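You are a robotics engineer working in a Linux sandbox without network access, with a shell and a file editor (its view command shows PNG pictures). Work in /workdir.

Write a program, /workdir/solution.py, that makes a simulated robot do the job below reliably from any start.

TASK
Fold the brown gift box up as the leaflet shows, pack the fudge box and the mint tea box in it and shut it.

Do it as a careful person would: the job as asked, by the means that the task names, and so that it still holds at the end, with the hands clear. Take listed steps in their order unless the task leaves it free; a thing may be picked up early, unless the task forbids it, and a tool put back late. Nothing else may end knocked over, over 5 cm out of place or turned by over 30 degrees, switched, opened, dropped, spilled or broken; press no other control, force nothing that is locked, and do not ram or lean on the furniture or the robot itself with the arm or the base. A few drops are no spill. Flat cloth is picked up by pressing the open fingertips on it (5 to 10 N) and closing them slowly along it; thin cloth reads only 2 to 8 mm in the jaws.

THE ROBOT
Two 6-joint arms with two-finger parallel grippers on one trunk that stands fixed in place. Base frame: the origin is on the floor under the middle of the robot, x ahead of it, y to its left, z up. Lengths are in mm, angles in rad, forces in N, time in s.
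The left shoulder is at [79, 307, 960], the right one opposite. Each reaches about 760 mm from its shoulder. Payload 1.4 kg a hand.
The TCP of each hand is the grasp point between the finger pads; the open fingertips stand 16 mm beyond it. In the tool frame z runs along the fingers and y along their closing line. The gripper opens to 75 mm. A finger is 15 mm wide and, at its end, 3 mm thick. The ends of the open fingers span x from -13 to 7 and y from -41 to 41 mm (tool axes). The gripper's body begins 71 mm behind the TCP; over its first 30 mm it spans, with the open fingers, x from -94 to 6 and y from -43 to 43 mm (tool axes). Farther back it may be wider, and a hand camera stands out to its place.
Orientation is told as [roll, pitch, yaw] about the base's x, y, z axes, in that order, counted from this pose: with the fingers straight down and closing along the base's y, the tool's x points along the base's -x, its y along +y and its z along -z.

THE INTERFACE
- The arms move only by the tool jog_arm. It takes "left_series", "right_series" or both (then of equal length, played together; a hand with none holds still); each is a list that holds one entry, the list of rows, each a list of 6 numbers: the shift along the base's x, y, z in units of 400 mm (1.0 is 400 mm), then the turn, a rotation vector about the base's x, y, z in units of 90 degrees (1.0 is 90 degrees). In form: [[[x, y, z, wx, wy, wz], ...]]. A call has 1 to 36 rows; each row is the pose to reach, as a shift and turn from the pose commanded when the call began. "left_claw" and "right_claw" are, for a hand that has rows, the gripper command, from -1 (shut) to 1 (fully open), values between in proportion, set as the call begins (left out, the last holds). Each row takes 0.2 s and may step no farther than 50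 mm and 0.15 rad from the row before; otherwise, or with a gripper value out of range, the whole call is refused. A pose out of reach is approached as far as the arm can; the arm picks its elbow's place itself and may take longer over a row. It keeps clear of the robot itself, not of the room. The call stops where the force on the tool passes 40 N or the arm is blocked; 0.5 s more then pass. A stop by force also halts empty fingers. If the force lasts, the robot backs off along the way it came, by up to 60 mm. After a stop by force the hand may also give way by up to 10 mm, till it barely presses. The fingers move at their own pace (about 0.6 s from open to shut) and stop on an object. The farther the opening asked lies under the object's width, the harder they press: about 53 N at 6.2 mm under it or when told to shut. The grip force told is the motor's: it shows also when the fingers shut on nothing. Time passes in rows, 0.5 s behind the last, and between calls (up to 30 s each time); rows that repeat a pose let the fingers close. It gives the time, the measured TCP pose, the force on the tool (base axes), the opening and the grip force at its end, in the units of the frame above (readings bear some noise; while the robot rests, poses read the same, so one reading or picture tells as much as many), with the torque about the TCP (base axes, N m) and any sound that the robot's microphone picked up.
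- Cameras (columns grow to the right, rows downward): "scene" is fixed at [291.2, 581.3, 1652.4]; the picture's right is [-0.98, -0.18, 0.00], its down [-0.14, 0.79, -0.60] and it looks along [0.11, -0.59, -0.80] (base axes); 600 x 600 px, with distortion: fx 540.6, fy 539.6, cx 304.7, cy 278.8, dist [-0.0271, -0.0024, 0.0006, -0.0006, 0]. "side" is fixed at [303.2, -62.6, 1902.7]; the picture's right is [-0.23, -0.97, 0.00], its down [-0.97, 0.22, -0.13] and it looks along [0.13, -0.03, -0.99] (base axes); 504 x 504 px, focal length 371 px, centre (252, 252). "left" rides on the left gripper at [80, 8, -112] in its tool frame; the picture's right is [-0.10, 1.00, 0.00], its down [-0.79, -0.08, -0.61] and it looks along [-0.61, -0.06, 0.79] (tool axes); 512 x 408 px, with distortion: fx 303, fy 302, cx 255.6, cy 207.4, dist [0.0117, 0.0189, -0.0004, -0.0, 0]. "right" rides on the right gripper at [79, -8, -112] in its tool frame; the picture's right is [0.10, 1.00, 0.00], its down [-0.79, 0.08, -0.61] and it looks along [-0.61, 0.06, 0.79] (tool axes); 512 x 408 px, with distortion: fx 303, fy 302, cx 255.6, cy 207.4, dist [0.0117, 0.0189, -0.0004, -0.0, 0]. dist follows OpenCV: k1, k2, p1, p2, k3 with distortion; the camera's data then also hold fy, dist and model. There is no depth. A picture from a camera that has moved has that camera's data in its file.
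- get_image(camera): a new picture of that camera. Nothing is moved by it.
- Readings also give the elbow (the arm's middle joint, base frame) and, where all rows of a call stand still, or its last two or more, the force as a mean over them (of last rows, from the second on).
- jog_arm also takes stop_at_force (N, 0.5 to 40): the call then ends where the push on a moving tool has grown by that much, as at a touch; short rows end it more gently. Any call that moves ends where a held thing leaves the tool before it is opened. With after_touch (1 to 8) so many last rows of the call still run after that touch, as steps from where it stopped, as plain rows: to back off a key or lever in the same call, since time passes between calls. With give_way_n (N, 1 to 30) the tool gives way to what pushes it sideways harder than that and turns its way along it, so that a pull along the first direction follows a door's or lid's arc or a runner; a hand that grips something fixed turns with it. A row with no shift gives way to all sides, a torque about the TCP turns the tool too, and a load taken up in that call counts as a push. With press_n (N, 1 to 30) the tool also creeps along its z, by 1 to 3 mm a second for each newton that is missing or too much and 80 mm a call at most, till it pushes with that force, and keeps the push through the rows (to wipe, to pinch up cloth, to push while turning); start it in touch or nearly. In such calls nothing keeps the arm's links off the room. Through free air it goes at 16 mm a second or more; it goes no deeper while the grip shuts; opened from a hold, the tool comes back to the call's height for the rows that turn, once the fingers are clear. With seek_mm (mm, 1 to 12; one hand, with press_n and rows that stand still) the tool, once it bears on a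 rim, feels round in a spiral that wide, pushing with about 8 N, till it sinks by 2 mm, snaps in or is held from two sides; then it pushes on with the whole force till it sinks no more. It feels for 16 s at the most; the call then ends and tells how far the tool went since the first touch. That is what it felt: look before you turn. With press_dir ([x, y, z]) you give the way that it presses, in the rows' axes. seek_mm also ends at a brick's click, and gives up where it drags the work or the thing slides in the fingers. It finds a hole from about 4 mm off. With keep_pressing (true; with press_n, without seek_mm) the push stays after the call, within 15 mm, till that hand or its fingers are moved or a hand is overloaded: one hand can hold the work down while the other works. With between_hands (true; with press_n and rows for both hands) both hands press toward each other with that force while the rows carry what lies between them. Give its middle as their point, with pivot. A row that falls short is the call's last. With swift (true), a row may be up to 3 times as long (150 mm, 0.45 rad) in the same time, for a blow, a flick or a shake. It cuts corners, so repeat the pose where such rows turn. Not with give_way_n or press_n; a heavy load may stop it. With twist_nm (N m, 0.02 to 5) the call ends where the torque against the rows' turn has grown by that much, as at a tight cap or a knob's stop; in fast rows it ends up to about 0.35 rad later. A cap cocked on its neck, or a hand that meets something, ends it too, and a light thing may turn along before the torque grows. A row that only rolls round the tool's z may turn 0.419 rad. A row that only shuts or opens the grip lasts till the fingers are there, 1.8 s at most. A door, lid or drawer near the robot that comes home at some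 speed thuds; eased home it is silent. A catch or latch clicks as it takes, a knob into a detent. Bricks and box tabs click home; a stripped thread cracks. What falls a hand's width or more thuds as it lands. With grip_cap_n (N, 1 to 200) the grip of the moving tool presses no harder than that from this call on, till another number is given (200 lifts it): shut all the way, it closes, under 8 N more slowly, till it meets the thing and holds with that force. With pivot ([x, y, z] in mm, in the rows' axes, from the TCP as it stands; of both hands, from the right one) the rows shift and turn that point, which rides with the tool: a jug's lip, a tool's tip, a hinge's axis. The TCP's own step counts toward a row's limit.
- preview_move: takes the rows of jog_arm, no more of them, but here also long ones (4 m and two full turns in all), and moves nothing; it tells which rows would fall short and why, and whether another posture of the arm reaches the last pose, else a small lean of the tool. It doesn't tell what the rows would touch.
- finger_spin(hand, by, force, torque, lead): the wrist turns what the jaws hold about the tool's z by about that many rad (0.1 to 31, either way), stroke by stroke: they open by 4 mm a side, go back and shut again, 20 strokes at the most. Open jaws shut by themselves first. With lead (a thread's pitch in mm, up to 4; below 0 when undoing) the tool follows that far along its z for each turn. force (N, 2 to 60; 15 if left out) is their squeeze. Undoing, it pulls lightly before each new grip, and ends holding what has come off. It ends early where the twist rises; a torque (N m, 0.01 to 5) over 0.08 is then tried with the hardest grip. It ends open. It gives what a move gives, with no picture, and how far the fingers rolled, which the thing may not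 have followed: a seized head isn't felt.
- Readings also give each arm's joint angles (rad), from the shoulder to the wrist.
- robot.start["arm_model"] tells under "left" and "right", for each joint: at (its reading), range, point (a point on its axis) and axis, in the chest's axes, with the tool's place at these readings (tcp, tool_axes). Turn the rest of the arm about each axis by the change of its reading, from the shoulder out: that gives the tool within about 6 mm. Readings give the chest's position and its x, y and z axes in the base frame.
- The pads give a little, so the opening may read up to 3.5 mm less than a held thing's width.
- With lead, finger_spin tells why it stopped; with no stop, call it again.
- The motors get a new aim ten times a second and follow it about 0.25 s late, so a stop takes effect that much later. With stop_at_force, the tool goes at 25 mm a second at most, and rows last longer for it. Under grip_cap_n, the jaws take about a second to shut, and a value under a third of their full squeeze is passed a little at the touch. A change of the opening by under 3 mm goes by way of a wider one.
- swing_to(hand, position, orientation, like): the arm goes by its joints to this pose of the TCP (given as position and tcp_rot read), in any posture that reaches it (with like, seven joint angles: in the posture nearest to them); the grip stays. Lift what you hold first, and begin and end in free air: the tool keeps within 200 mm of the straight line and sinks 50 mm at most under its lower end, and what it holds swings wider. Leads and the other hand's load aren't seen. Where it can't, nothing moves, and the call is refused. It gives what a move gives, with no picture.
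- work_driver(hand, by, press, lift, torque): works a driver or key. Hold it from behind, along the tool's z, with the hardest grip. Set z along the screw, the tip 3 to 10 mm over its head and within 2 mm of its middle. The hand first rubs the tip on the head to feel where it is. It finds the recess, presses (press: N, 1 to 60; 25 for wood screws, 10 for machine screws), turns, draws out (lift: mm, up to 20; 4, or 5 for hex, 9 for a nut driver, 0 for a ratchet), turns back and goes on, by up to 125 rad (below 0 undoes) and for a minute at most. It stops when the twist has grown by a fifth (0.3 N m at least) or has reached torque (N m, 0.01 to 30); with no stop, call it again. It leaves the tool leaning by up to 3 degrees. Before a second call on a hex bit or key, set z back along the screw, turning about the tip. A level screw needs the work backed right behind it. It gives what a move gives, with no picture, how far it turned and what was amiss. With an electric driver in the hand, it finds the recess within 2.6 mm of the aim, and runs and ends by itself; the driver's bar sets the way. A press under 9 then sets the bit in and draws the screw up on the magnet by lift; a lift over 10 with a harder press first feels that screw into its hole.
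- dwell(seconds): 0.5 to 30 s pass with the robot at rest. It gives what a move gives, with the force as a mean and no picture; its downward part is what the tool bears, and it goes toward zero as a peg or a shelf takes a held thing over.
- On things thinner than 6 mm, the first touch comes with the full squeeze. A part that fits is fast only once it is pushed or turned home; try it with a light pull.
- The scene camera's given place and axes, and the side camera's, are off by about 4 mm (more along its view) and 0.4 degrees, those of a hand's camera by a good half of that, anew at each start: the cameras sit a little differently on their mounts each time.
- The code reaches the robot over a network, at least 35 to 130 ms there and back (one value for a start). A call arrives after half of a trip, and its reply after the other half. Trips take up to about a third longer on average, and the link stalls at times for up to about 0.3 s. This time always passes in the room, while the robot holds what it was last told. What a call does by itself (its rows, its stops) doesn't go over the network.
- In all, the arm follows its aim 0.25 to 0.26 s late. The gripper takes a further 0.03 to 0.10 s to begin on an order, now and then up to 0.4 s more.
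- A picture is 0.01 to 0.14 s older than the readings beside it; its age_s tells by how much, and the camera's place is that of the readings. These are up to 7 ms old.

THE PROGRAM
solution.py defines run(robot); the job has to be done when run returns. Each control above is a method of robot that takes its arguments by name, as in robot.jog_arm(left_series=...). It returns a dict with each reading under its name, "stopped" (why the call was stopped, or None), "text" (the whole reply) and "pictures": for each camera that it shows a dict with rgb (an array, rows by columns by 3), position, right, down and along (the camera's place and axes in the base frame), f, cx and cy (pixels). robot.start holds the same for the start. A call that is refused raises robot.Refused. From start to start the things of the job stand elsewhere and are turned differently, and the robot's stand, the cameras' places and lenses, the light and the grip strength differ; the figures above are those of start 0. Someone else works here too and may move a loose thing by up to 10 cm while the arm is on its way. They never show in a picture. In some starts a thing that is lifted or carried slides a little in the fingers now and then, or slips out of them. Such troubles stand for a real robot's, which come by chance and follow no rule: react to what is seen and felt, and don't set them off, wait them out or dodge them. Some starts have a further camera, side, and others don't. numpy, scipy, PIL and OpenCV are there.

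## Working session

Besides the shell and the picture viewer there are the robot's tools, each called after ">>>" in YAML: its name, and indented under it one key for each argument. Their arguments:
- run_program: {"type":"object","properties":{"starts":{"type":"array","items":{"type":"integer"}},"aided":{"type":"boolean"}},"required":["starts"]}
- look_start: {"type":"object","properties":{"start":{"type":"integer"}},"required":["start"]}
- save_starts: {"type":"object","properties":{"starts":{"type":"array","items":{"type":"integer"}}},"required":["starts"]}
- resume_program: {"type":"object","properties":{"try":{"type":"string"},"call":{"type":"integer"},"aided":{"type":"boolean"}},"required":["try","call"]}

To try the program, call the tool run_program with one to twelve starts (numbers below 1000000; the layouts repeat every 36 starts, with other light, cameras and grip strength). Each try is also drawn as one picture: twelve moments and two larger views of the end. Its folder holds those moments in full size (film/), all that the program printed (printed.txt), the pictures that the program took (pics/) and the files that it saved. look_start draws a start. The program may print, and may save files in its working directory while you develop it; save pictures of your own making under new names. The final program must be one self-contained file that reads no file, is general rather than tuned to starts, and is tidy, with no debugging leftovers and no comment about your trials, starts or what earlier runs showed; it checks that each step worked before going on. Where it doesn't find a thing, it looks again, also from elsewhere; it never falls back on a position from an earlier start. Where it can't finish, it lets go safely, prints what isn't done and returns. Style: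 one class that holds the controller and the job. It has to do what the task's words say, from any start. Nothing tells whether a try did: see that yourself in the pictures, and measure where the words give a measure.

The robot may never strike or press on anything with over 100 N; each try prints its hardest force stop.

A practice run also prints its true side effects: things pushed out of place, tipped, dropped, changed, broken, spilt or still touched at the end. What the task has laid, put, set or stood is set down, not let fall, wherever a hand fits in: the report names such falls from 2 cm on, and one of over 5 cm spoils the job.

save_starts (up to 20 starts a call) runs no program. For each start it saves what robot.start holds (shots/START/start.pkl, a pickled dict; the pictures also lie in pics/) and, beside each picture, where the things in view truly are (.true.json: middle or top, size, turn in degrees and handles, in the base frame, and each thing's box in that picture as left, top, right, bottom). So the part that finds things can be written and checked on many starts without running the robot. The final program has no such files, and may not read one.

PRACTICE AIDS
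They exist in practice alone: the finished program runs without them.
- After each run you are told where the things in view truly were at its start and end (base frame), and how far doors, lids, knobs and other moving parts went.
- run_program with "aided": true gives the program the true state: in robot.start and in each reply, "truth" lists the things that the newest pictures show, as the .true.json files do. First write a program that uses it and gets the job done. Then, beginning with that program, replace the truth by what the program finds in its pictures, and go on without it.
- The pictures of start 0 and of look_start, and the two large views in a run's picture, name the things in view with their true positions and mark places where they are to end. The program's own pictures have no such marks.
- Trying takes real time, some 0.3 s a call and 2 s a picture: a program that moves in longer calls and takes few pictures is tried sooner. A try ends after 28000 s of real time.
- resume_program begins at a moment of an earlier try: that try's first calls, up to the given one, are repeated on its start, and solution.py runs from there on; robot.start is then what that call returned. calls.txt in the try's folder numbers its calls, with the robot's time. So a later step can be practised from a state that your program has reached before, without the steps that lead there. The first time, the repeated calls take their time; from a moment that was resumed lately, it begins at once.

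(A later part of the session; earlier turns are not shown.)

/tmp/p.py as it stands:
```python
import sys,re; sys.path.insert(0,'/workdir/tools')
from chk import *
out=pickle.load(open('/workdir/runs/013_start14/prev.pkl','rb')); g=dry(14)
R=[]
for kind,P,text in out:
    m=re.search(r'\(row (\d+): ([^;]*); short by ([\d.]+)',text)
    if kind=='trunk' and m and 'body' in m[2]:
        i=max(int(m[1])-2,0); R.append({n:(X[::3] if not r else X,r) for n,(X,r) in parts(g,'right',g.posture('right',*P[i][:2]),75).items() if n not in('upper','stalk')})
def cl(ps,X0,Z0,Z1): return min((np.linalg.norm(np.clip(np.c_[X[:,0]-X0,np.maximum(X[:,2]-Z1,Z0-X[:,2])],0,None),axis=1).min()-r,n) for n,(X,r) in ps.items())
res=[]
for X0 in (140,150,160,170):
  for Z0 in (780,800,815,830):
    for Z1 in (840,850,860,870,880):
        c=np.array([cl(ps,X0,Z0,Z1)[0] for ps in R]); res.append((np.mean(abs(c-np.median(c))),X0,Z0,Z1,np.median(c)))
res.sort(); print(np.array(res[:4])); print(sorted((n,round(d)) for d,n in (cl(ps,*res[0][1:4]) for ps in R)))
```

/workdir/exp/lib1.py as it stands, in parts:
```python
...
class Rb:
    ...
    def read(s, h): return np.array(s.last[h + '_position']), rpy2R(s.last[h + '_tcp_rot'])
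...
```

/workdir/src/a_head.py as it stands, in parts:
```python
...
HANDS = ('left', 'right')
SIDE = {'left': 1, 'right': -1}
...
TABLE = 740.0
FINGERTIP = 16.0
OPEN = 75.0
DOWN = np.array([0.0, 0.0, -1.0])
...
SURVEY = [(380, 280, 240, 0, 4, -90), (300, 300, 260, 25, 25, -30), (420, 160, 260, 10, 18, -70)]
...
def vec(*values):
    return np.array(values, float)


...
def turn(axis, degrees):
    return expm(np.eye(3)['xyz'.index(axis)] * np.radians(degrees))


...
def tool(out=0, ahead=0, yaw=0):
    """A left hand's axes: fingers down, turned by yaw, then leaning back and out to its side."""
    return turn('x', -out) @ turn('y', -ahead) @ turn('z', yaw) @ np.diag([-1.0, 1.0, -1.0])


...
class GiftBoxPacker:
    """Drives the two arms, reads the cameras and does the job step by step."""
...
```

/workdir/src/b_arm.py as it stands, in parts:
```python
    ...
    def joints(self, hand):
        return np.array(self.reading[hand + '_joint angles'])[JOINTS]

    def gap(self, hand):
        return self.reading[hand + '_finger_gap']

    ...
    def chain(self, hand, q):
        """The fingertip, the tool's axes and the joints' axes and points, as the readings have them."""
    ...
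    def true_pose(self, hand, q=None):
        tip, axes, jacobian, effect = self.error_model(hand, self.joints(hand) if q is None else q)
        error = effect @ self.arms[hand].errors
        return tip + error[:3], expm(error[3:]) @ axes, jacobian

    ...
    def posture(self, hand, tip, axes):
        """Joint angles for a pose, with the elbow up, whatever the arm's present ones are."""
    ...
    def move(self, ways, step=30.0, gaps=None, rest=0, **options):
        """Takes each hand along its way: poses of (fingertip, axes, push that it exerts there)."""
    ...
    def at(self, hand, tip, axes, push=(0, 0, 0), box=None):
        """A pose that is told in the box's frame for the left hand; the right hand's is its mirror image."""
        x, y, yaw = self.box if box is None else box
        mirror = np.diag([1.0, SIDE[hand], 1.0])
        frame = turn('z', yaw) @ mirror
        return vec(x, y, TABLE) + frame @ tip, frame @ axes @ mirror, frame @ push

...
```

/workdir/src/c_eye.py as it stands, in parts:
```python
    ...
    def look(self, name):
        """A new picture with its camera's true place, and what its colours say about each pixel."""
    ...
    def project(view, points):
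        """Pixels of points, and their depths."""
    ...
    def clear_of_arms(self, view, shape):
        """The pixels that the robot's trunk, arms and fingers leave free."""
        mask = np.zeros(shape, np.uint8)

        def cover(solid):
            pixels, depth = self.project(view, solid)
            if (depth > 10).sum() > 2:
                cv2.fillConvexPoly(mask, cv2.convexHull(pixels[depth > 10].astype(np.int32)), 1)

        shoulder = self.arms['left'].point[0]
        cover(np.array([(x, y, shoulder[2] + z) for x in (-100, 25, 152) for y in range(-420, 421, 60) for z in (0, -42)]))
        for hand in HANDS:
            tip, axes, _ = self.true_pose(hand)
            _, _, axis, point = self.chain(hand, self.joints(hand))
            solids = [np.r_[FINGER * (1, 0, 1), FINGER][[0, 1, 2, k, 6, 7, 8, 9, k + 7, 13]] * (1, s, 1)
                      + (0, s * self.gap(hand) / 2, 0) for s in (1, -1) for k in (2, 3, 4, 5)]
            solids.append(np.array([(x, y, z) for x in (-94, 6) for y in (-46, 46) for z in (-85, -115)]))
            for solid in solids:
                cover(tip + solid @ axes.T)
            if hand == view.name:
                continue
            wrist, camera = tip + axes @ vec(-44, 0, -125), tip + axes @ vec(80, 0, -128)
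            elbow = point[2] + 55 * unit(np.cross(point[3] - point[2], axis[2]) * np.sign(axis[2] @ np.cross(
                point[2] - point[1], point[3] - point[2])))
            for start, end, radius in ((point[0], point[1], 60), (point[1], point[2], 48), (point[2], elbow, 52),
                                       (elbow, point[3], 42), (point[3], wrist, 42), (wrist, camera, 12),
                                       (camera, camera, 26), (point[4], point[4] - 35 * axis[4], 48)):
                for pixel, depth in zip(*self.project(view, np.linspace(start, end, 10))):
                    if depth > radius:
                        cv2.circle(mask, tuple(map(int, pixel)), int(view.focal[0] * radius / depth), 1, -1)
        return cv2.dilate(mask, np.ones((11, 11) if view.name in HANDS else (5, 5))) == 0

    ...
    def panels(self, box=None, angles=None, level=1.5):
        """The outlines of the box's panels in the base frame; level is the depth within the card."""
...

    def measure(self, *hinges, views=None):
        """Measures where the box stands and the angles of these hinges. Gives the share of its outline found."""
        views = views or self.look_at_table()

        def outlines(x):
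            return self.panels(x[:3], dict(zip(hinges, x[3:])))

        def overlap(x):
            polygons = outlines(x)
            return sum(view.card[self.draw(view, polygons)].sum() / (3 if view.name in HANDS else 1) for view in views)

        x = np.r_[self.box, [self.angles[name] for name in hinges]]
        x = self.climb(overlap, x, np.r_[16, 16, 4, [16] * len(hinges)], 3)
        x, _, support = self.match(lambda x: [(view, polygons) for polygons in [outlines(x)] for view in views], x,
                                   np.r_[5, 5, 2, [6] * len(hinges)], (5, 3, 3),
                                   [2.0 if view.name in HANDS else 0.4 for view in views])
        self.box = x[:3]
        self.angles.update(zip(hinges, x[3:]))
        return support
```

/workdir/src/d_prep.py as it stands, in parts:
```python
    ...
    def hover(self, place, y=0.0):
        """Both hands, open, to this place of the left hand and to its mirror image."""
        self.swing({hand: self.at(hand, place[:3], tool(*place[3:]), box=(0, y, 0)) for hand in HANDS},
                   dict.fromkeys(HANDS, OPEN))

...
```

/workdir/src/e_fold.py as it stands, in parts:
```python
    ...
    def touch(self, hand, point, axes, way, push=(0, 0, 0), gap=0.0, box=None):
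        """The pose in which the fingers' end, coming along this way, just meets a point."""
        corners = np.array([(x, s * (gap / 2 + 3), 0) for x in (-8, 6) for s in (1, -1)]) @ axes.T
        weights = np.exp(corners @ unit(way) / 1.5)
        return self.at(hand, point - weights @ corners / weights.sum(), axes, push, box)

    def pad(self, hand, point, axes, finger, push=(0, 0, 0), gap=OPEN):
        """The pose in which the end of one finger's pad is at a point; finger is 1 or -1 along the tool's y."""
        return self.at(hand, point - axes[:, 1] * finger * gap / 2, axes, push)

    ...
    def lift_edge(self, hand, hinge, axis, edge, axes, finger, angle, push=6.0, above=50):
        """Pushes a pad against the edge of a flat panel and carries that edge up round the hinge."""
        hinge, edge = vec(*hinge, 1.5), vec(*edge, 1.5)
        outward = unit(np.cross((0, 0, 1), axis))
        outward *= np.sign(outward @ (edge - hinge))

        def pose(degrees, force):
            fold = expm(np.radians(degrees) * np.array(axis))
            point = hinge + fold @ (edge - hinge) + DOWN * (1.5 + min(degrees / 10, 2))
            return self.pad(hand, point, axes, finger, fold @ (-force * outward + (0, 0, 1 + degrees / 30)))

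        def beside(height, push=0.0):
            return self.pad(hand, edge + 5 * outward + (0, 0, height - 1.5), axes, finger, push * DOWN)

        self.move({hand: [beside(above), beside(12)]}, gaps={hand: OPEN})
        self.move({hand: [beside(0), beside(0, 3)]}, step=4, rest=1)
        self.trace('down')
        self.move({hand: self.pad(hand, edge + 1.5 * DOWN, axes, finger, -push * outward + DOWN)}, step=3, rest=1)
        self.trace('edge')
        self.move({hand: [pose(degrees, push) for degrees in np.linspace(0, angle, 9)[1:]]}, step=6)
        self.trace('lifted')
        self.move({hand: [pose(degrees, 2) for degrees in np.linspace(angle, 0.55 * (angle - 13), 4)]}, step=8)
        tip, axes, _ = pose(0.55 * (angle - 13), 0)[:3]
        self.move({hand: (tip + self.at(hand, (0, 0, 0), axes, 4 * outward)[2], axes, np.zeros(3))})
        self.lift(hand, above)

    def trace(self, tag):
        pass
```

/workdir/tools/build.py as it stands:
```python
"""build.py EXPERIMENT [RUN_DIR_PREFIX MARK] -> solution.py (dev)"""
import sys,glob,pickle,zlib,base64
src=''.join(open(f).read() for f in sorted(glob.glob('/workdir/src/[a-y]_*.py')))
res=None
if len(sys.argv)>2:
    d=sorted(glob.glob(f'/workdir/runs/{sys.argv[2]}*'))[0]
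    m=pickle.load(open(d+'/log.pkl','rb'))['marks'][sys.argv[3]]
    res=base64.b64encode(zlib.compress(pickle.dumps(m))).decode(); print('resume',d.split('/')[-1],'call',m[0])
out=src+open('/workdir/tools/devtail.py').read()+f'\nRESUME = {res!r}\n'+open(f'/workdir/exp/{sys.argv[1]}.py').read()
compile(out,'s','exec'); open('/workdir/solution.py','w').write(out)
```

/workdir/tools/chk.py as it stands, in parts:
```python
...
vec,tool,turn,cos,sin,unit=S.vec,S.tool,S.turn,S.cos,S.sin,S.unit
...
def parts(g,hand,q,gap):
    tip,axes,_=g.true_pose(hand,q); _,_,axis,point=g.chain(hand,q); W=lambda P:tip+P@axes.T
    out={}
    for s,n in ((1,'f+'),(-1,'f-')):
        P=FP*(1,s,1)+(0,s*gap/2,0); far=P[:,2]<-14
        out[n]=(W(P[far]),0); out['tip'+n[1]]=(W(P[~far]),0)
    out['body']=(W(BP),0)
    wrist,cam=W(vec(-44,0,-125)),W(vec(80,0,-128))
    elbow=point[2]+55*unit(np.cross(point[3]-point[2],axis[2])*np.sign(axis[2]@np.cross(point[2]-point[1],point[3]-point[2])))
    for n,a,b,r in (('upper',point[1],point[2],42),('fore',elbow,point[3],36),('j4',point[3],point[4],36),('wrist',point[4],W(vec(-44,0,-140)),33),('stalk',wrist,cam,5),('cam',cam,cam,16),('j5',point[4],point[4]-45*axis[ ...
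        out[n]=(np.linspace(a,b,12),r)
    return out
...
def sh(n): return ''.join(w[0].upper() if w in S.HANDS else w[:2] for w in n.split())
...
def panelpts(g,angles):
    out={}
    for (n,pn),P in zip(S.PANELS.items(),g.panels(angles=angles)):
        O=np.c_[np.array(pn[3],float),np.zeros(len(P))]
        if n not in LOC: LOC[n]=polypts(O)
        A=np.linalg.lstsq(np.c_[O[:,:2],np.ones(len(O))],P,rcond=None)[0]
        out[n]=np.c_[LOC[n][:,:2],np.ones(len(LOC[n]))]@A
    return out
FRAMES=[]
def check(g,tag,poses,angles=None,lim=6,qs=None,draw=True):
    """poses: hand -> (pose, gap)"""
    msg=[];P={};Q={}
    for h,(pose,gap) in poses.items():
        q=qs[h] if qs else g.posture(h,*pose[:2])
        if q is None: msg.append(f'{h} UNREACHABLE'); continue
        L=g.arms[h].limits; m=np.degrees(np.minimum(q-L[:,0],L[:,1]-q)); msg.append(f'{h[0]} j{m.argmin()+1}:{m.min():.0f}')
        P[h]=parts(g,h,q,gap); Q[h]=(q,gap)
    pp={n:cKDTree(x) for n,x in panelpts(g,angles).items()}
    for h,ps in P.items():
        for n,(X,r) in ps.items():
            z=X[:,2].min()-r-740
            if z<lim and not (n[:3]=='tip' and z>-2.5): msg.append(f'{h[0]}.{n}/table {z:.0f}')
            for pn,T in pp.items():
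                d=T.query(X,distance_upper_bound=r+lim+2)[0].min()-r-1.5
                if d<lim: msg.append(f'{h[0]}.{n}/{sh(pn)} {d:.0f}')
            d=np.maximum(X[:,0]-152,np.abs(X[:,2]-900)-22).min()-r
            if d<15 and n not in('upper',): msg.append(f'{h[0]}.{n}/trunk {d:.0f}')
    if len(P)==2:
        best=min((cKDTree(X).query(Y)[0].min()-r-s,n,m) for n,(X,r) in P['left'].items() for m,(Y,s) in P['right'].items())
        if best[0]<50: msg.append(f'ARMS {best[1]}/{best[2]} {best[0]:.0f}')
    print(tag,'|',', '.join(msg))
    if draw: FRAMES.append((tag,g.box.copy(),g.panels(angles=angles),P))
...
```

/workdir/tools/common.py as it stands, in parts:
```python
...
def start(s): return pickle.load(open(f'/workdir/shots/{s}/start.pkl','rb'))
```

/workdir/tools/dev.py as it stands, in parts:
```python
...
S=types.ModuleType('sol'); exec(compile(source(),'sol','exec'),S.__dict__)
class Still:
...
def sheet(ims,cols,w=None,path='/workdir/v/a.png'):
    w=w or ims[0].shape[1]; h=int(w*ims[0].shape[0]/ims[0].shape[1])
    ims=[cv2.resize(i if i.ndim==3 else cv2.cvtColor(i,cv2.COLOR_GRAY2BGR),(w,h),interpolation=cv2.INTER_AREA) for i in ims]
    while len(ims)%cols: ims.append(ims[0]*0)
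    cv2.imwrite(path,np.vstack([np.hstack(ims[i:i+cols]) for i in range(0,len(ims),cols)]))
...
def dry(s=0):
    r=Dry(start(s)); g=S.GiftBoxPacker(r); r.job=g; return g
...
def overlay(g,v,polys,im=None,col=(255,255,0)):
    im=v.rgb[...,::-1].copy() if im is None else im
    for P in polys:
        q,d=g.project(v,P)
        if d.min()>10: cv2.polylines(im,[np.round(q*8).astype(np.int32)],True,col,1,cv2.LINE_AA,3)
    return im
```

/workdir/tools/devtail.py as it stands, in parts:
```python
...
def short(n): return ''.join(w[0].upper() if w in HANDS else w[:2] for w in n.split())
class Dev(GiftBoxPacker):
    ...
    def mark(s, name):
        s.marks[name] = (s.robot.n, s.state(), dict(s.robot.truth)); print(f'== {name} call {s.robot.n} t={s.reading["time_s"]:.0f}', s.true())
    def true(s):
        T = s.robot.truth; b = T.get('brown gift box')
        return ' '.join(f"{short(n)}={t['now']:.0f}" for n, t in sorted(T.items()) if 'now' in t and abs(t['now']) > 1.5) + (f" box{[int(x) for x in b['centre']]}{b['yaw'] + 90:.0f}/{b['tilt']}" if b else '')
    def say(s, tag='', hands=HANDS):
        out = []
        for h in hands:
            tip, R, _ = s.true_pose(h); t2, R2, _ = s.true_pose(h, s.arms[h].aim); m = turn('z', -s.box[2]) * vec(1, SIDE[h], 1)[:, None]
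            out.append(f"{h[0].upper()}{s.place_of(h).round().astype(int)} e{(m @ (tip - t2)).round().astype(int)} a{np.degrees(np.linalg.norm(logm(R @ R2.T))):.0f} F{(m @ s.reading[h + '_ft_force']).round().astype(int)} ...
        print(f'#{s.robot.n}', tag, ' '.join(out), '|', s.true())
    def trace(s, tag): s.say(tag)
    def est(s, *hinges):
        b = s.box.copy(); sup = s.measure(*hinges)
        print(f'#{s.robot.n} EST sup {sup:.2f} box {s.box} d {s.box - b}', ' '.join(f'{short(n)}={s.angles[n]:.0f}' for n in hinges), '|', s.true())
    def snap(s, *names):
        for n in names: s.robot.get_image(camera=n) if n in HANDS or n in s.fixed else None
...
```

```bash
cd /workdir && cat >> /tmp/p.py <<'EOF'
for box in ((150,810,840),(150,815,835),(150,800,845)): print(box,sorted((n,round(d)) for d,n in (cl(ps,*box) for ps in R)))
EOF
python3 /tmp/p.py | tail -3 | sed "s/[()',]//g"; python3 - <<'EOF'
import sys; sys.path.insert(0,'/workdir/tools')
from chk import *
ims=[]
for s in (0,5):
    st=start(s); g=S.GiftBoxPacker(Still(st)); v=g.look('scene'); v.rgb=st['pictures']['scene']['rgb']
    im=None
    for z,c in ((840,(0,255,255)),(880,(255,255,0)),(920,(255,0,255))):
        im=overlay(g,v,[np.array([(150,-420,z),(150,420,z),(-100,420,z),(-100,-420,z)],float)],im,c)
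    ims.append(im); print(st['chest position'])
sheet(ims,2,600)
EOF
```

```text
150 810 840 [body 20 body 21 body 27 cam 11 cam 13 cam 14 cam 16 cam 18 cam 18 cam 20 cam 20 cam 21 cam 22 cam 22 cam 24 cam 24 cam 24 cam 26 cam 27 cam 27 cam 27 cam 28 cam 29 cam 30 cam 30 cam 32 cam 32 cam 35 f+ 18 f+ 20 f+ 20 f+ 20 f+ 22 f+ 24 f+ 25 f- 13 f- 13 f- 13 f- 16 f- 18 f- 18 f- 19 f- 19 f- 20 f- 20 f- 20]
150 815 835 [body 21 body 25 body 31 body 38 cam 12 cam 13 cam 15 cam 17 cam 18 cam 22 cam 22 cam 22 cam 23 cam 24 cam 24 cam 25 cam 26 cam 28 cam 28 cam 28 cam 29 cam 29 cam 30 cam 32 cam 32 cam 32 cam 32 f+ 18 f+ 20 f+ 20 f+ 24 f+ 25 f+ 25 f+ 25 f+ 26 f- 13 f- 13 f- 14 f- 16 f- 18 f- 19 f- 19 f- 20 f- 20 f- 20 f- 21]
150 800 845 [body 15 body 20 cam 9 cam 10 cam 11 cam 13 cam 14 cam 14 cam 14 cam 15 cam 16 cam 18 cam 19 cam 22 cam 22 cam 23 cam 23 cam 24 cam 24 cam 25 cam 25 cam 27 cam 27 cam 27 cam 28 cam 29 cam 30 cam 32 cam 32 f+ 16 f+ 18 f+ 18 f+ 19 f+ 20 f+ 22 f+ 23 f- 13 f- 13 f- 15 f- 16 f- 18 f- 18 f- 18 f- 19 f- 20 f- 20]
[0.0, -0.0, 959.8]
[-0.0, -0.1, 960.1]
```

View /workdir/v/a.png

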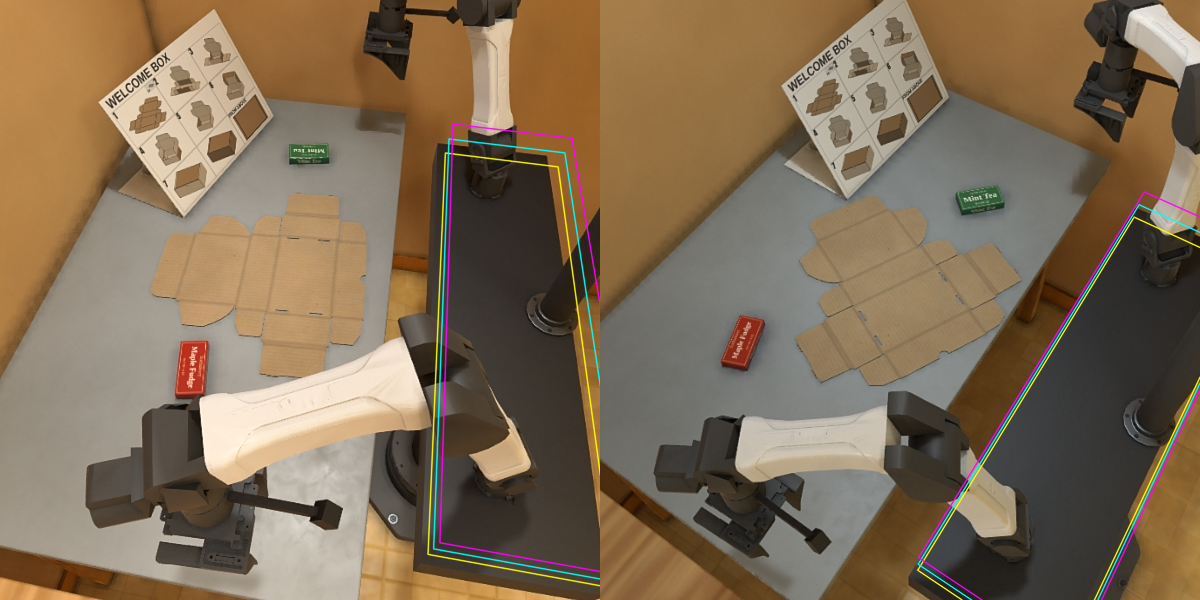

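```bash
cd /workdir && python3 - <<'EOF'
p='src/c_eye.py'; s=open(p).read()
s=s.replace("""        shoulder = self.arms['left'].point[0]
        cover(np.array([(x, y, shoulder[2] + z) for x in (-100, 25, 152) for y in range(-420, 421, 60) for z in (0, -42)]))
""","""        cover(np.array([(x, y, z) for x in (-120, 25, 152) for y in range(-450, 451, 60) for z in TRUNK]))
""")
open(p,'w').write(s)
p='src/a_head.py'; s=open(p).read()
s=s.replace("FINGERTIP = 16.0\n","TRUNK = (810.0, 855.0)  # the heights between which the plate under the shoulders lies\nFINGERTIP = 16.0\n")
open(p,'w').write(s)
p='tools/chk.py'; s=open(p).read()
s=s.replace("""            d=np.maximum(X[:,0]-152,np.abs(X[:,2]-900)-22).min()-r
            if d<15 and""","""            d=trunk(X)-r
            if d<30 and""")
s=s.replace("FRAMES=[]","""def trunk(X): return np.linalg.norm(np.clip(np.c_[X[:,0]-150,np.abs(X[:,2]-825)-15,np.abs(X[:,1])-450],0,None),axis=1).min()
FRAMES=[]""")
s+='''
def watch(g,verbose=True,panels=True):
    """checks every call of a dry run: joint margins, trunk, other arm (aimed and commanded poses), panels"""
    play=g.play; gaps={h:g.gap(h) for h in S.HANDS}; g.calls=0; g.warn=[]
    def cmd(h,q,push): return q+push@g.true_pose(h,q)[2][:3]/S.STIFFNESS
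    def thin(ps): return {n:(X if r else X[::4],r) for n,(X,r) in ps.items()}
    def p2(paths,gp=None,**o):
        gaps.update(gp or {}); n=len(next(iter(paths.values()))); worst={}; hit={}
        pp={k:cKDTree(x) for k,x in panelpts(g,None).items()} if panels else {}
        def note(k,d,w):
            if d<worst.get(k,(1e9,))[0]: worst[k]=(d,w)
        for i in sorted({*range(0,n,2),n-1}):
            st={h:paths[h][i] if h in paths else (g.arms[h].aim,g.arms[h].push) for h in S.HANDS}
            for kind in ('aim','cmd'):
                if kind=='cmd' and not any(np.any(p) for _,p in st.values()): continue
                Q={h:q if kind=='aim' else cmd(h,q,p) for h,(q,p) in st.items()}; P={h:thin(parts(g,h,Q[h],gaps[h])) for h in Q}
                for h in paths:
                    L=g.arms[h].limits; m=np.degrees(np.minimum(Q[h]-L[:,0],L[:,1]-Q[h])); note('joint',m.min(),f'{h[0]}{m.argmin()+1}')
                    for nm,(X,r) in P[h].items():
                        if nm!='upper': note('trunk',trunk(X)-r,f'{h[0]}.{nm}/{kind}')
                        if kind=='aim':
                            if nm[:3]!='tip': note('table',X[:,2].min()-r-740,f'{h[0]}.{nm}')
                            for pn,T in pp.items():
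                                d=T.query(X,distance_upper_bound=r+8)[0].min()-r-1.5
                                if d<3 and nm[:3]!='tip': hit[f'{h[0]}.{nm}/{sh(pn)}']=1
                A={h:(np.vstack([X for X,r in P[h].values()]),np.concatenate([[r]*len(X) for X,r in P[h].values()]),sum([[k]*len(X) for k,(X,r) in P[h].items()],[])) for h in P}
                from scipy.spatial.distance import cdist
                D=cdist(A['left'][0],A['right'][0])-A['left'][1][:,None]-A['right'][1]; a,b=np.unravel_index(D.argmin(),D.shape); note('arms',D[a,b],f"{A['left'][2][a]}/{A['right'][2][b]}/{kind}")
        play(paths,gp,**o); g.calls+=1
        lim=dict(joint=8,trunk=32,table=4,arms=30); msg=[f'{k} {d:.0f} {w}' for k,(d,w) in worst.items() if d<lim[k]]+list(hit)
        if msg:
            fr=sys._getframe(1); names=[]
            while fr and len(names)<3:
                if fr.f_code.co_name not in('move','swing','<module>'): names.append(fr.f_code.co_name)
                fr=fr.f_back
            g.warn.append(msg)
            if verbose: print(f'call {g.calls}','<'.join(names[:2]),':',', '.join(msg))
    g.play=p2
    def frame(tag,angles=None): FRAMES.append((tag,g.box.copy(),g.panels(angles=angles),{h:parts(g,h,g.arms[h].aim,gaps[h]) for h in S.HANDS}))
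    g.frame=frame; return g
'''
open(p,'w').write(s)
EOF
cat >> src/e_fold.py <<'EOF'

    def raise_back_wall(self):
        hold = (-30, -45), tool(15, 5, -90)
        self.hold('right', *hold, above=100)
        self.lift_edge('left', (64, 0), (0, -1, 0), (125, 121), tool(0, -5, -90), 1, 58, above=100)
        self.angles['back wall'] = 22

    def fold_back_wall(self):
        def pose(angle, inward=0.0):
            fold = turn('y', -angle)
            share = np.clip((angle - 50) / 90, 0, 1)
            sink = np.interp(angle, (20, 50, 90), (12, 12, 0))
            force = np.interp(angle, (20, 50, 165), (0, 3.5, 9))
            return self.touch('left', vec(64, 82, 1.5) + fold @ vec(50, 0, -1.5 - sink), tool(57 - 17 * share, 0, -45 * share),
                              fold[:, 2], fold @ vec(-inward, 0, force))

        axes = tool(57)
        self.move({'left': [self.at('left', (116, 200, 100), axes), self.touch('left', vec(116, 172, 3), axes, DOWN)]},
                  gaps={'left': 0})
        self.move({'left': self.touch('left', vec(114, 85, 4), axes, DOWN)}, step=12)
        self.trace('under')
        for angles in ((30, 40, 50), (60, 70, 80, 90), (100, 110, 120, 130)):
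            self.move({'left': [pose(angle, np.clip((angle - 90) / 10, 0, 3)) for angle in angles]}, step=8)
            self.trace(angles[-1])
        tip, axes, _ = self.true_pose('right', self.arms['right'].aim)
        self.move({'right': [(tip, axes, np.zeros(3)), (tip + (0, 0, 12), axes, np.zeros(3)),
                             self.at('right', (-30, 220, 25), tool(15, 5, -90))]})
        self.trace('alone')
        self.move({'left': [pose(angle, 2) for angle in (140, 150, 160, 168)]}, step=6, rest=1)
        self.trace('pressed')
        self.move({'left': [pose(angle)[:2] + (np.zeros(3),) for angle in (150, 130, 110, 90, 70)]}, step=12)
        self.trace('back')
        self.move({'left': self.at('left', (110, 220, 90), tool(45))})
EOF
cat > /tmp/d1.py <<'EOF'
import sys; sys.path.insert(0,'/workdir/tools')
from chk import *
g=watch(dry(14)); g.box=vec(320,30,22)
g.hover(S.SURVEY[0])
g.raise_back_wall(); g.fold_back_wall()
EOF
python3 /tmp/d1.py
cat > exp/f2.py <<'EOF'
def experiment(g):
    g.raise_back_wall()
    g.say('released'); g.snap('scene')
    g.mark('lift1')
    g.fold_back_wall()
    g.snap('scene', 'left', 'right'); g.mark('back')
EOF
python3 tools/build.py f2 012 pose1
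```

```text
call 1 hover : joint 7 r4
call 2 hold<raise_back_wall : arms 23 f-/j5/aim
call 3 hold<raise_back_wall : trunk 30 r.body/cmd
call 4 lift_edge<raise_back_wall : arms -12 f-/j5/aim
call 5 lift_edge<raise_back_wall : arms 13 j5/j5/aim
call 6 lift_edge<raise_back_wall : arms -1 body/j5/cmd
call 7 lift_edge<raise_back_wall : arms -36 f-/j5/cmd
call 8 lift_edge<raise_back_wall : arms -36 f-/j5/cmd
call 9 lift_edge<raise_back_wall : arms 2 f-/j5/cmd
call 10 lift<lift_edge : arms -23 f-/j5/aim
call 11 fold_back_wall : arms 4 body/j5/aim
call 12 fold_back_wall : l.f+/Lbaea, l.f-/Lbaea, l.f-/Lliwi, l.f+/bawa, l.f+/Lliwi, l.f-/bawa, l.f-/li
call 13 fold_back_wall : l.f+/bawa, l.f+/Lbaea, l.f+/Lliwi, l.f-/bawa, l.f-/li, l.f-/Lbaea, l.f-/Lliwi
call 14 fold_back_wall : arms 15 body/j5/cmd, l.f+/Lliwi
call 15 fold_back_wall : trunk 24 l.cam/cmd, arms -4 body/j5/cmd
call 16 fold_back_wall : arms -1 body/j5/cmd
call 17 fold_back_wall : trunk 20 l.cam/cmd
call 18 fold_back_wall : trunk 32 l.cam/cmd
resume 012_start14 call 52
```

```bash
cd /workdir && cat >> tools/chk.py <<'EOF'
def drawparts(g,v,im,hands=S.HANDS,k=1):
    for h in hands:
        for n,(X,r) in parts(g,h,g.joints(h),g.gap(h)).items():
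            q,d=g.project(v,X)
            if d.min()<30: continue
            if r: q=(q[:,None]+(r*v.focal[0]/d)[:,None,None]*np.c_[np.cos(np.arange(0,6.3,.3)),np.sin(np.arange(0,6.3,.3))]).reshape(-1,2)
            cv2.polylines(im,[cv2.convexHull((q*k).astype(np.int32))],True,(0,255,255),1,cv2.LINE_AA)
    return im
EOF
python3 - <<'EOF'
import sys; sys.path.insert(0,'/workdir/tools')
from chk import *
ims=[]
for s in (0,5):
    st=start(s); g=S.GiftBoxPacker(Still(st)); v=g.look('scene'); im=cv2.resize(st['pictures']['scene']['rgb'][...,::-1],None,fx=2,fy=2,interpolation=cv2.INTER_CUBIC)
    im=(255*(im/255.)**.6).astype(np.uint8)
    ims.append(drawparts(g,v,im,k=2)[550:1200,50:850])
sheet(ims,2)
print(g.chain('left',g.joints('left'))[2].round(2),g.chain('left',g.joints('left'))[3],g.true_pose('left')[0])
EOF
```

```text
[[ 0.   0.  -1. ]
 [-0.5  0.9  0. ]
 [-0.5  0.9 -0. ]
 [-0.5  0.9 -0. ]
 [ 0.9  0.5  0. ]
 [-0.  -0.   1. ]] [[  60.   299.9  919.2]
 [  77.2  310.1  960.1]
 [ 170.8  365.4 1200.7]
 [ 387.8  493.6 1191.9]
 [ 422.6  514.3 1118.4]
 [ 388.7  494.7 1082.6]] [345.3 496.8 935.4]
```

View /workdir/v/a.png

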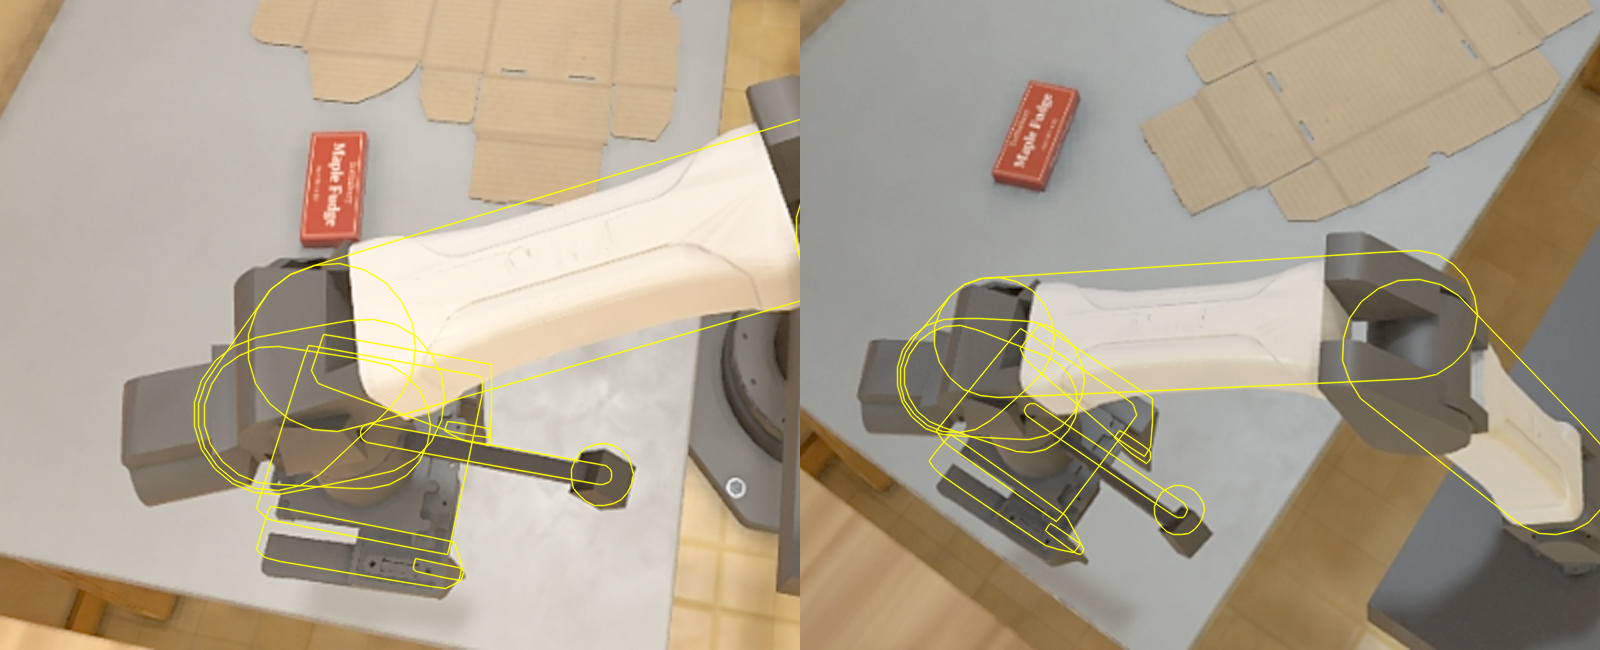

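```bash
cd /workdir && python3 - <<'EOF'
p='src/c_eye.py'; s=open(p).read()
s=s.replace("(point[4], point[4] - 35 * axis[4], 48)","(point[4], point[4] + 40 * axis[4], 42)")
open(p,'w').write(s)
p='tools/chk.py'; s=open(p).read()
s=s.replace("('j5',point[4],point[4]-45*axis[4],38)","('j5',point[4]-40*axis[4],point[4]+42*axis[4],35)")
s+='''
from scipy.spatial.distance import cdist
def cloud(g,h,pose,gap,cmd=False,q=None):
    q=g.posture(h,*pose[:2]) if q is None else q
    if q is None: return None
    if cmd: q=q+pose[2]@g.true_pose(h,q)[2][:3]/S.STIFFNESS
    L=g.arms[h].limits; ps={n:(X if r else X[::6],r) for n,(X,r) in parts(g,h,q,gap).items() if n!='upper'}
    return types.SimpleNamespace(q=q,X=np.vstack([X for X,r in ps.values()]),r=np.concatenate([[r]*len(X) for X,r in ps.values()]),n=np.array(sum([[k]*len(X) for k,(X,r) in ps.items()],[])),margin=np.degrees(np.minimum(q-L[:,0],L[:,1]-q)).min())
def apart(a,b): return (cdist(a.X,b.X)-a.r[:,None]-b.r).min()
def ctrunk(a): return (np.linalg.norm(np.clip(np.c_[a.X[:,0]-150,np.abs(a.X[:,2]-825)-15,np.abs(a.X[:,1])-450],0,None),axis=1)-a.r).min()
def ctable(a): m=~np.char.startswith(a.n,'tip'); return (a.X[m,2]-a.r[m]).min()-740
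def cpanel(a,T,skiptip=False):
    m=~np.char.startswith(a.n,'tip') if skiptip else slice(None); return (T.query(a.X[m])[0]-a.r[m]).min()-1.5
'''
open(p,'w').write(s)
EOF
cat > /tmp/d1.py <<'EOF'
import sys; sys.path.insert(0,'/workdir/tools')
from chk import *
from multiprocessing import Pool
import itertools,os
g=dry(14); g.box=vec(315,30,22); D=S.DOWN
print(g.chain('right',g.joints('right'))[2][4],os.cpu_count())
M=[]
for th in (0,55):
    R=turn('y',-th); p=g.pad('left',vec(64,121,0)+R@vec(61,0,0),tool(0,-5,-90),1,R@vec(-5,0,2)); M.append((cloud(g,'left',p,75),cloud(g,'left',p,75,True)))
for th in (50,90,125):
    R=turn('y',-th); k=np.clip((th-50)/90,0,1); p=g.touch('left',vec(64,82,1.5)+R@vec(50,0,-2),tool(57-17*k,0,-45*k),R[:,2],R@vec(0,0,th/17)); M.append((cloud(g,'left',p,0),cloud(g,'left',p,0,True)))
TH=np.arange(70,166,8); T=[cKDTree(np.vstack([x for n,x in panelpts(g,{'back wall':t}).items() if n in('back wall','lid','tuck flap')])) for t in TH]
def ev(c):
    u,v,o,a,y=c; p=g.touch('right',vec(u,-v,3),tool(o,a,y),D,20*D); A=cloud(g,'right',p,0)
    if A is None or ctable(A)<3: return None
    C=cloud(g,'right',p,0,True,A.q)
    if min(A.margin,C.margin)<5 or ctrunk(C)<28: return None
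    arms=min(min(apart(A,m),apart(C,mc)) for m,mc in M)
    if arms<15: return None
    th=next((t for t,tr in zip(TH,T) if cpanel(A,tr)<2),170)
    return (th,round(arms),round(ctrunk(C)),round(min(A.margin,C.margin)))+c
with Pool() as P: R=[r for r in P.map(ev,list(itertools.product((-30,),(30,0,-30),(0,12,24,36,48),(-8,0,8,16),(-90,-60,30,60,90,120))))if r]
for v in (30,0,-30):
    for r in sorted([r for r in R if r[5]==v],reverse=True)[:7]: print(*r)
    print()
EOF
time python3 /tmp/d1.py
```

```text
[-0.9 -0.4 -0. ] 2
110 21 28 35 -30 30 48 16 -90
94 41 33 31 -30 30 36 8 60
86 27 84 7 -30 30 36 0 90
78 35 54 37 -30 30 36 0 60
78 34 37 54 -30 30 36 0 30
78 17 44 35 -30 30 24 0 60
78 17 31 64 -30 30 24 0 30

110 38 39 32 -30 0 48 16 -90
102 80 36 44 -30 0 48 8 30
102 50 76 6 -30 0 36 8 90
102 31 57 40 -30 0 48 8 -90
102 29 60 37 -30 0 48 16 -60
94 63 45 36 -30 0 36 8 60
94 46 34 35 -30 0 24 8 60

134 95 37 36 -30 -30 36 16 60
126 90 58 42 -30 -30 36 8 60
126 68 87 12 -30 -30 36 8 90
118 105 49 42 -30 -30 48 8 30
118 87 79 48 -30 -30 36 0 60
118 59 107 19 -30 -30 36 0 90
110 63 56 6 -30 -30 24 16 90

real	0m39.032s
user	0m58.542s
sys	0m15.719s
```

```bash
cd /workdir && python3 - <<'EOF'
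p='src/c_eye.py'; s=open(p).read()
s=s.replace("point[4] + 40 * axis[4], 42)","point[4] + 40 * SIDE[hand] * axis[4], 42)")
open(p,'w').write(s)
p='src/e_fold.py'; s=open(p).read()
s=s.replace("hold = (-30, -45), tool(15, 5, -90)","hold = (-28, 22), tool(36, 14, 62)")
s=s.replace("self.at('right', (-30, 220, 25), tool(15, 5, -90))","self.at('right', (-28, 220, 25), tool(36, 14, 62))")
s=s.replace("(100, 110, 120, 130))","(100, 110, 120, 128))")
s=s.replace("tool(57 - 17 * share, 0, -45 * share)","tool(57 - 22 * share, 0, -70 * share)")
s=s.replace("tool(0, -5, -90), 1, 58, above=100)","tool(0, -5, -90), 1, 58, push=4.5, above=100)")
open(p,'w').write(s)
EOF
cat > /tmp/d1.py <<'EOF'
import sys; sys.path.insert(0,'/workdir/tools')
from chk import *
g=watch(dry(14)); g.box=vec(320,15,20)
g.hover(S.SURVEY[0])
g.raise_back_wall(); g.fold_back_wall()
EOF
python3 /tmp/d1.py;python3 tools/build.py f2 012 pose1
```

```text
call 1 hover : joint 7 r4
call 12 fold_back_wall : l.f+/Lbaea, l.f-/Lbaea, l.f-/Lliwi, l.f+/bawa, l.f+/Lliwi, l.f-/bawa, l.f-/li
call 13 fold_back_wall : l.f+/bawa, l.f+/Lbaea, l.f+/Lliwi, l.f-/bawa, l.f-/li, l.f-/Lbaea, l.f-/Lliwi
call 14 fold_back_wall : l.f+/Lliwi
resume 012_start14 call 52
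```

>>> resume_program:
  try: "012_start14"
  call: 52
  aided: true

```text
start 14: the program ran to its end; ended at 109 s after 22 calls; force stops 0; side effects: none; picture: runs/014_start14/film.png
truly, at the start (base frame, mm): brown gift box middle [305.0, -44.0, 741.0], turned -75.0 degrees; fudge box middle [209.0, 333.0, 750.0], turned -4.0 degrees; brown gift box inside top [309.0, -43.0, 743.0], turned -75.0 degrees; mint tea box middle [247.0, -374.0, 750.0], turned 145.0 degrees; brown gift box left outer wall middle [268.0, 87.0, 741.0], turned to 0.0 degrees (shut 90.0, open 0.0); brown gift box left back ear middle [362.0, 105.0, 741.0], turned to 0.0 degrees (shut 90.0, open 0.0); brown gift box left wall top middle [259.0, 122.0, 741.0], turned to 0.0 degrees (shut 90.0, open 0.0); brown gift box left inner wall middle [249.0, 156.0, 741.0], turned to 0.0 degrees (shut 90.0, open 0.0); brown gift box back wall middle [398.0, -18.0, 741.0], turned to -0.0 degrees (shut 90.0, open 0.0); brown gift box left front ear middle [179.0, 55.0, 741.0], turned to -0.0 degrees (shut 90.0, open 0.0); brown gift box left lid wing middle [459.0, 119.0, 741.0], turned to 0.0 degrees (shut 90.0, open 0.0); brown gift box right front ear middle [247.0, -193.0, 741.0], turned to -0.0 degrees (shut 90.0, open 0.0); brown gift box right outer wall middle [341.0, -175.0, 741.0], turned to 0.0 degrees (shut 90.0, open 0.0); brown gift box right wall top middle [351.0, -210.0, 741.0], turned to 0.0 degrees (shut 90.0, open 0.0); brown gift box front wall middle [212.0, -70.0, 741.0], turned to 0.0 degrees (shut 90.0, open 0.0); brown gift box lid middle [489.0, 7.0, 741.0], turned to -0.0 degrees (shut 90.0, open 0.0)
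truly, at the end (base frame, mm): brown gift box middle [329.0, 6.0, 742.0], turned -73.0 degrees; fudge box middle [209.0, 333.0, 750.0], turned -4.0 degrees; brown gift box inside top [333.0, 7.0, 743.0], turned -73.0 degrees; mint tea box middle [247.0, -374.0, 750.0], turned 145.0 degrees; brown gift box right inner wall middle [391.0, -192.0, 742.0], turned to -0.0 degrees (shut 90.0, open 0.0); brown gift box right wall top middle [380.0, -158.0, 742.0], turned to -0.0 degrees (shut 90.0, open 0.0); brown gift box right outer wall middle [369.0, -124.0, 742.0], turned to 0.0 degrees (shut 90.0, open 0.0); brown gift box right front ear middle [276.0, -145.0, 742.0], turned to 0.3 degrees (shut 90.0, open 0.0); brown gift box left inner wall middle [267.0, 204.0, 742.0], turned to 0.0 degrees (shut 90.0, open 0.0); brown gift box left back ear middle [382.0, 157.0, 742.0], turned to 0.0 degrees (shut 90.0, open 0.0); brown gift box left wall top middle [278.0, 170.0, 742.0], turned to 0.3 degrees (shut 90.0, open 0.0); brown gift box right back ear middle [458.0, -88.0, 742.0], turned to 0.3 degrees (shut 90.0, open 0.0); brown gift box left outer wall middle [288.0, 136.0, 741.0], turned to -0.0 degrees (shut 90.0, open 0.0); brown gift box left lid wing middle [478.0, 174.0, 742.0], turned to 0.1 degrees (shut 90.0, open 0.0); brown gift box front wall middle [237.0, -23.0, 742.0], turned to 0.3 degrees (shut 90.0, open 0.0); brown gift box left front ear middle [200.0, 101.0, 742.0], turned to 0.1 degrees (shut 90.0, open 0.0)
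truly, parts that move: brown gift box left outer wall turns from 90 (shut) to 0 (open) degrees: 0 at the start, 0 to 0.3 on the way, -0 at the end; brown gift box left back ear turns from 90 (shut) to 0 (open) degrees: 0 at the start, 0 to 0.8 on the way, 0 at the end; brown gift box left wall top turns from 90 (shut) to 0 (open) degrees: 0 at the start, 0 to 0.3 on the way, 0.3 at the end; brown gift box left inner wall turns from 90 (shut) to 0 (open) degrees: 0 at the start, 0 to 0.1 on the way, 0 at the end; brown gift box back wall turns from 90 (shut) to 0 (open) degrees: -0 at the start, -0 to -0 on the way, 0 at the end; brown gift box left front ear turns from 90 (shut) to 0 (open) degrees: -0 at the start, -0 to 0.1 on the way, 0.1 at the end; brown gift box left lid wing turns from 90 (shut) to 0 (open) degrees: 0 at the start, 0 to 0.1 on the way, 0.1 at the end; brown gift box right front ear turns from 90 (shut) to 0 (open) degrees: -0 at the start, -0 to 0.3 on the way, 0.3 at the end
#56 down L[ 92 123   4] e[-1  2  1] a0 F[-1  1  4] g74.9 R[-34  19   4] e[-5  4 -4] a1 F[-1  0 20] g0.0 |  box[321, 15, 741]21/0
#57 edge L[ 87 122   4] e[-1  1  1] a0 F[ 6 -1  3] g75.0 R[-34  19   4] e[-5  4 -4] a1 F[-2  0 21] g0.0 |  box[321, 15, 741]21/0
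#58 lifted L[ 25 135  48] e[-34  14  -5] a8 F[ 1 -2 -1] g75.0 R[-36  19   3] e[-6  3 -4] a1 F[ 0  1 20] g0.0 |  box[321, 15, 741]21/0
#61 released L[ 90 118 126] e[ 4 -3 -1] a1 F[ 0  0 -1] g75.0 R[-36  19   3] e[-6  3 -4] a1 F[ 0  2 20] g0.0 |  box[321, 15, 741]21/0
== lift1 call 62 t=84  box[321, 15, 741]21/0
#64 under L[112  84   6] e[-1  0 -1] a1 F[-2  1  2] g0.0 R[-35  24   3] e[-5  9 -4] a2 F[-2  4 23] g0.0 |  box[326, 8, 741]18/0
#65 50 L[95 83 30] e[-18   0   1] a4 F[ 3  0 -3] g0.0 R[-35  24   3] e[-5  9 -4] a2 F[-2  4 23] g0.0 |  box[326, 8, 741]18/0
#66 90 L[30 89 46] e[-42   8  -7] a10 F[ 1 -1 -1] g0.0 R[-35  24   3] e[-5  9 -4] a2 F[-2  2 23] g0.0 |  box[326, 8, 741]18/0
#67 128 L[ -3 109  21] e[-42  30 -23] a11 F[ 1 -1 -2] g0.0 R[-35  24   3] e[-5  9 -4] a2 F[-2  3 22] g0.0 |  box[326, 8, 741]18/0
#68 alone L[ -2 111  20] e[-41  32 -24] a11 F[ 2 -1 -2] g0.0 R[-22 221  20] e[ 6  1 -5] a1 F[-2 -1  1] g0.0 |  box[326, 9, 742]18/0
#69 pressed L[ -9 113   6] e[-27  36 -11] a10 F[ 0  9 25] g0.0 R[-29 221  21] e[-1  1 -4] a1 F[-1 -2  1] g0.0 |  box[326, 9, 741]18/0
#70 back L[96 86 41] e[ 1  3 -5] a1 F[-1  0  2] g0.0 R[-28 221  21] e[ 0  1 -4] a1 F[-1 -2  1] g0.0 |  box[329, 6, 742]17/0
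== back call 74 t=109  box[329, 6, 742]17/0
```

```bash
cd /workdir && python3 - <<'EOF'
p='src/c_eye.py'; s=open(p).read()
s=s.replace('''    def measure(self, *hinges, views=None):
        """Measures where the box stands and the angles of these hinges. Gives the share of its outline found."""''','''    def measure(self, *hinges, by=None, views=None):
        """Measures where the box stands, as one hand sees it if that is named, and the angles of these hinges.

        Gives the share of the box's outline that was found.
        """''')
s=s.replace("[2.0 if view.name in HANDS else 0.4 for view in views])","[0.5 if view.name == by else 3.0 if view.name in HANDS else 0.7 for view in views])")
open(p,'w').write(s)
p='src/e_fold.py'; s=open(p).read()
s=s.replace("""        self.move({hand: [beside(above), beside(12)]}, gaps={hand: OPEN})
        self.move({hand: [beside(0), beside(0, 3)]}, step=4, rest=1)
""","""        self.move({hand: [beside(above), beside(35)]}, gaps={hand: OPEN})
        self.measure(by=hand)
        self.move({hand: [beside(10), beside(5), beside(0), beside(0, 3)]}, step=8, rest=1)
""")
open(p,'w').write(s)
p='tools/devtail.py'; s=open(p).read()
a=s.index("    def est(s"); b=s.index("    def snap")
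s=s[:a]+"""    def measure(s, *hinges, **kw):
        b = s.box.copy(); sup = GiftBoxPacker.measure(s, *hinges, **kw)
        print(f'#{s.robot.n} EST {sup:.2f} {s.box} d{s.box - b}', ' '.join(f'{short(n)}={s.angles[n]:.0f}' for n in hinges), '|', s.true()); return sup
    est = measure
"""+s[b:]
open(p,'w').write(s)
p='tools/chk.py'; s=open(p).read()
s=s.replace("    g.play=p2\n","    g.play=p2; g.measure=lambda *a,**k:1.0\n")
open(p,'w').write(s)
EOF
cat > exp/f2.py <<'EOF'
def experiment(g):
    g.raise_back_wall()
    g.measure('back wall', 'left back ear')
    g.mark('lift1')
    if g.angles['back wall'] < 12: return
    g.fold_back_wall()
    g.snap('scene', 'left', 'right'); g.mark('back')
EOF
python3 tools/build.py f2 012 pose1
```

```text
resume 012_start14 call 52
```

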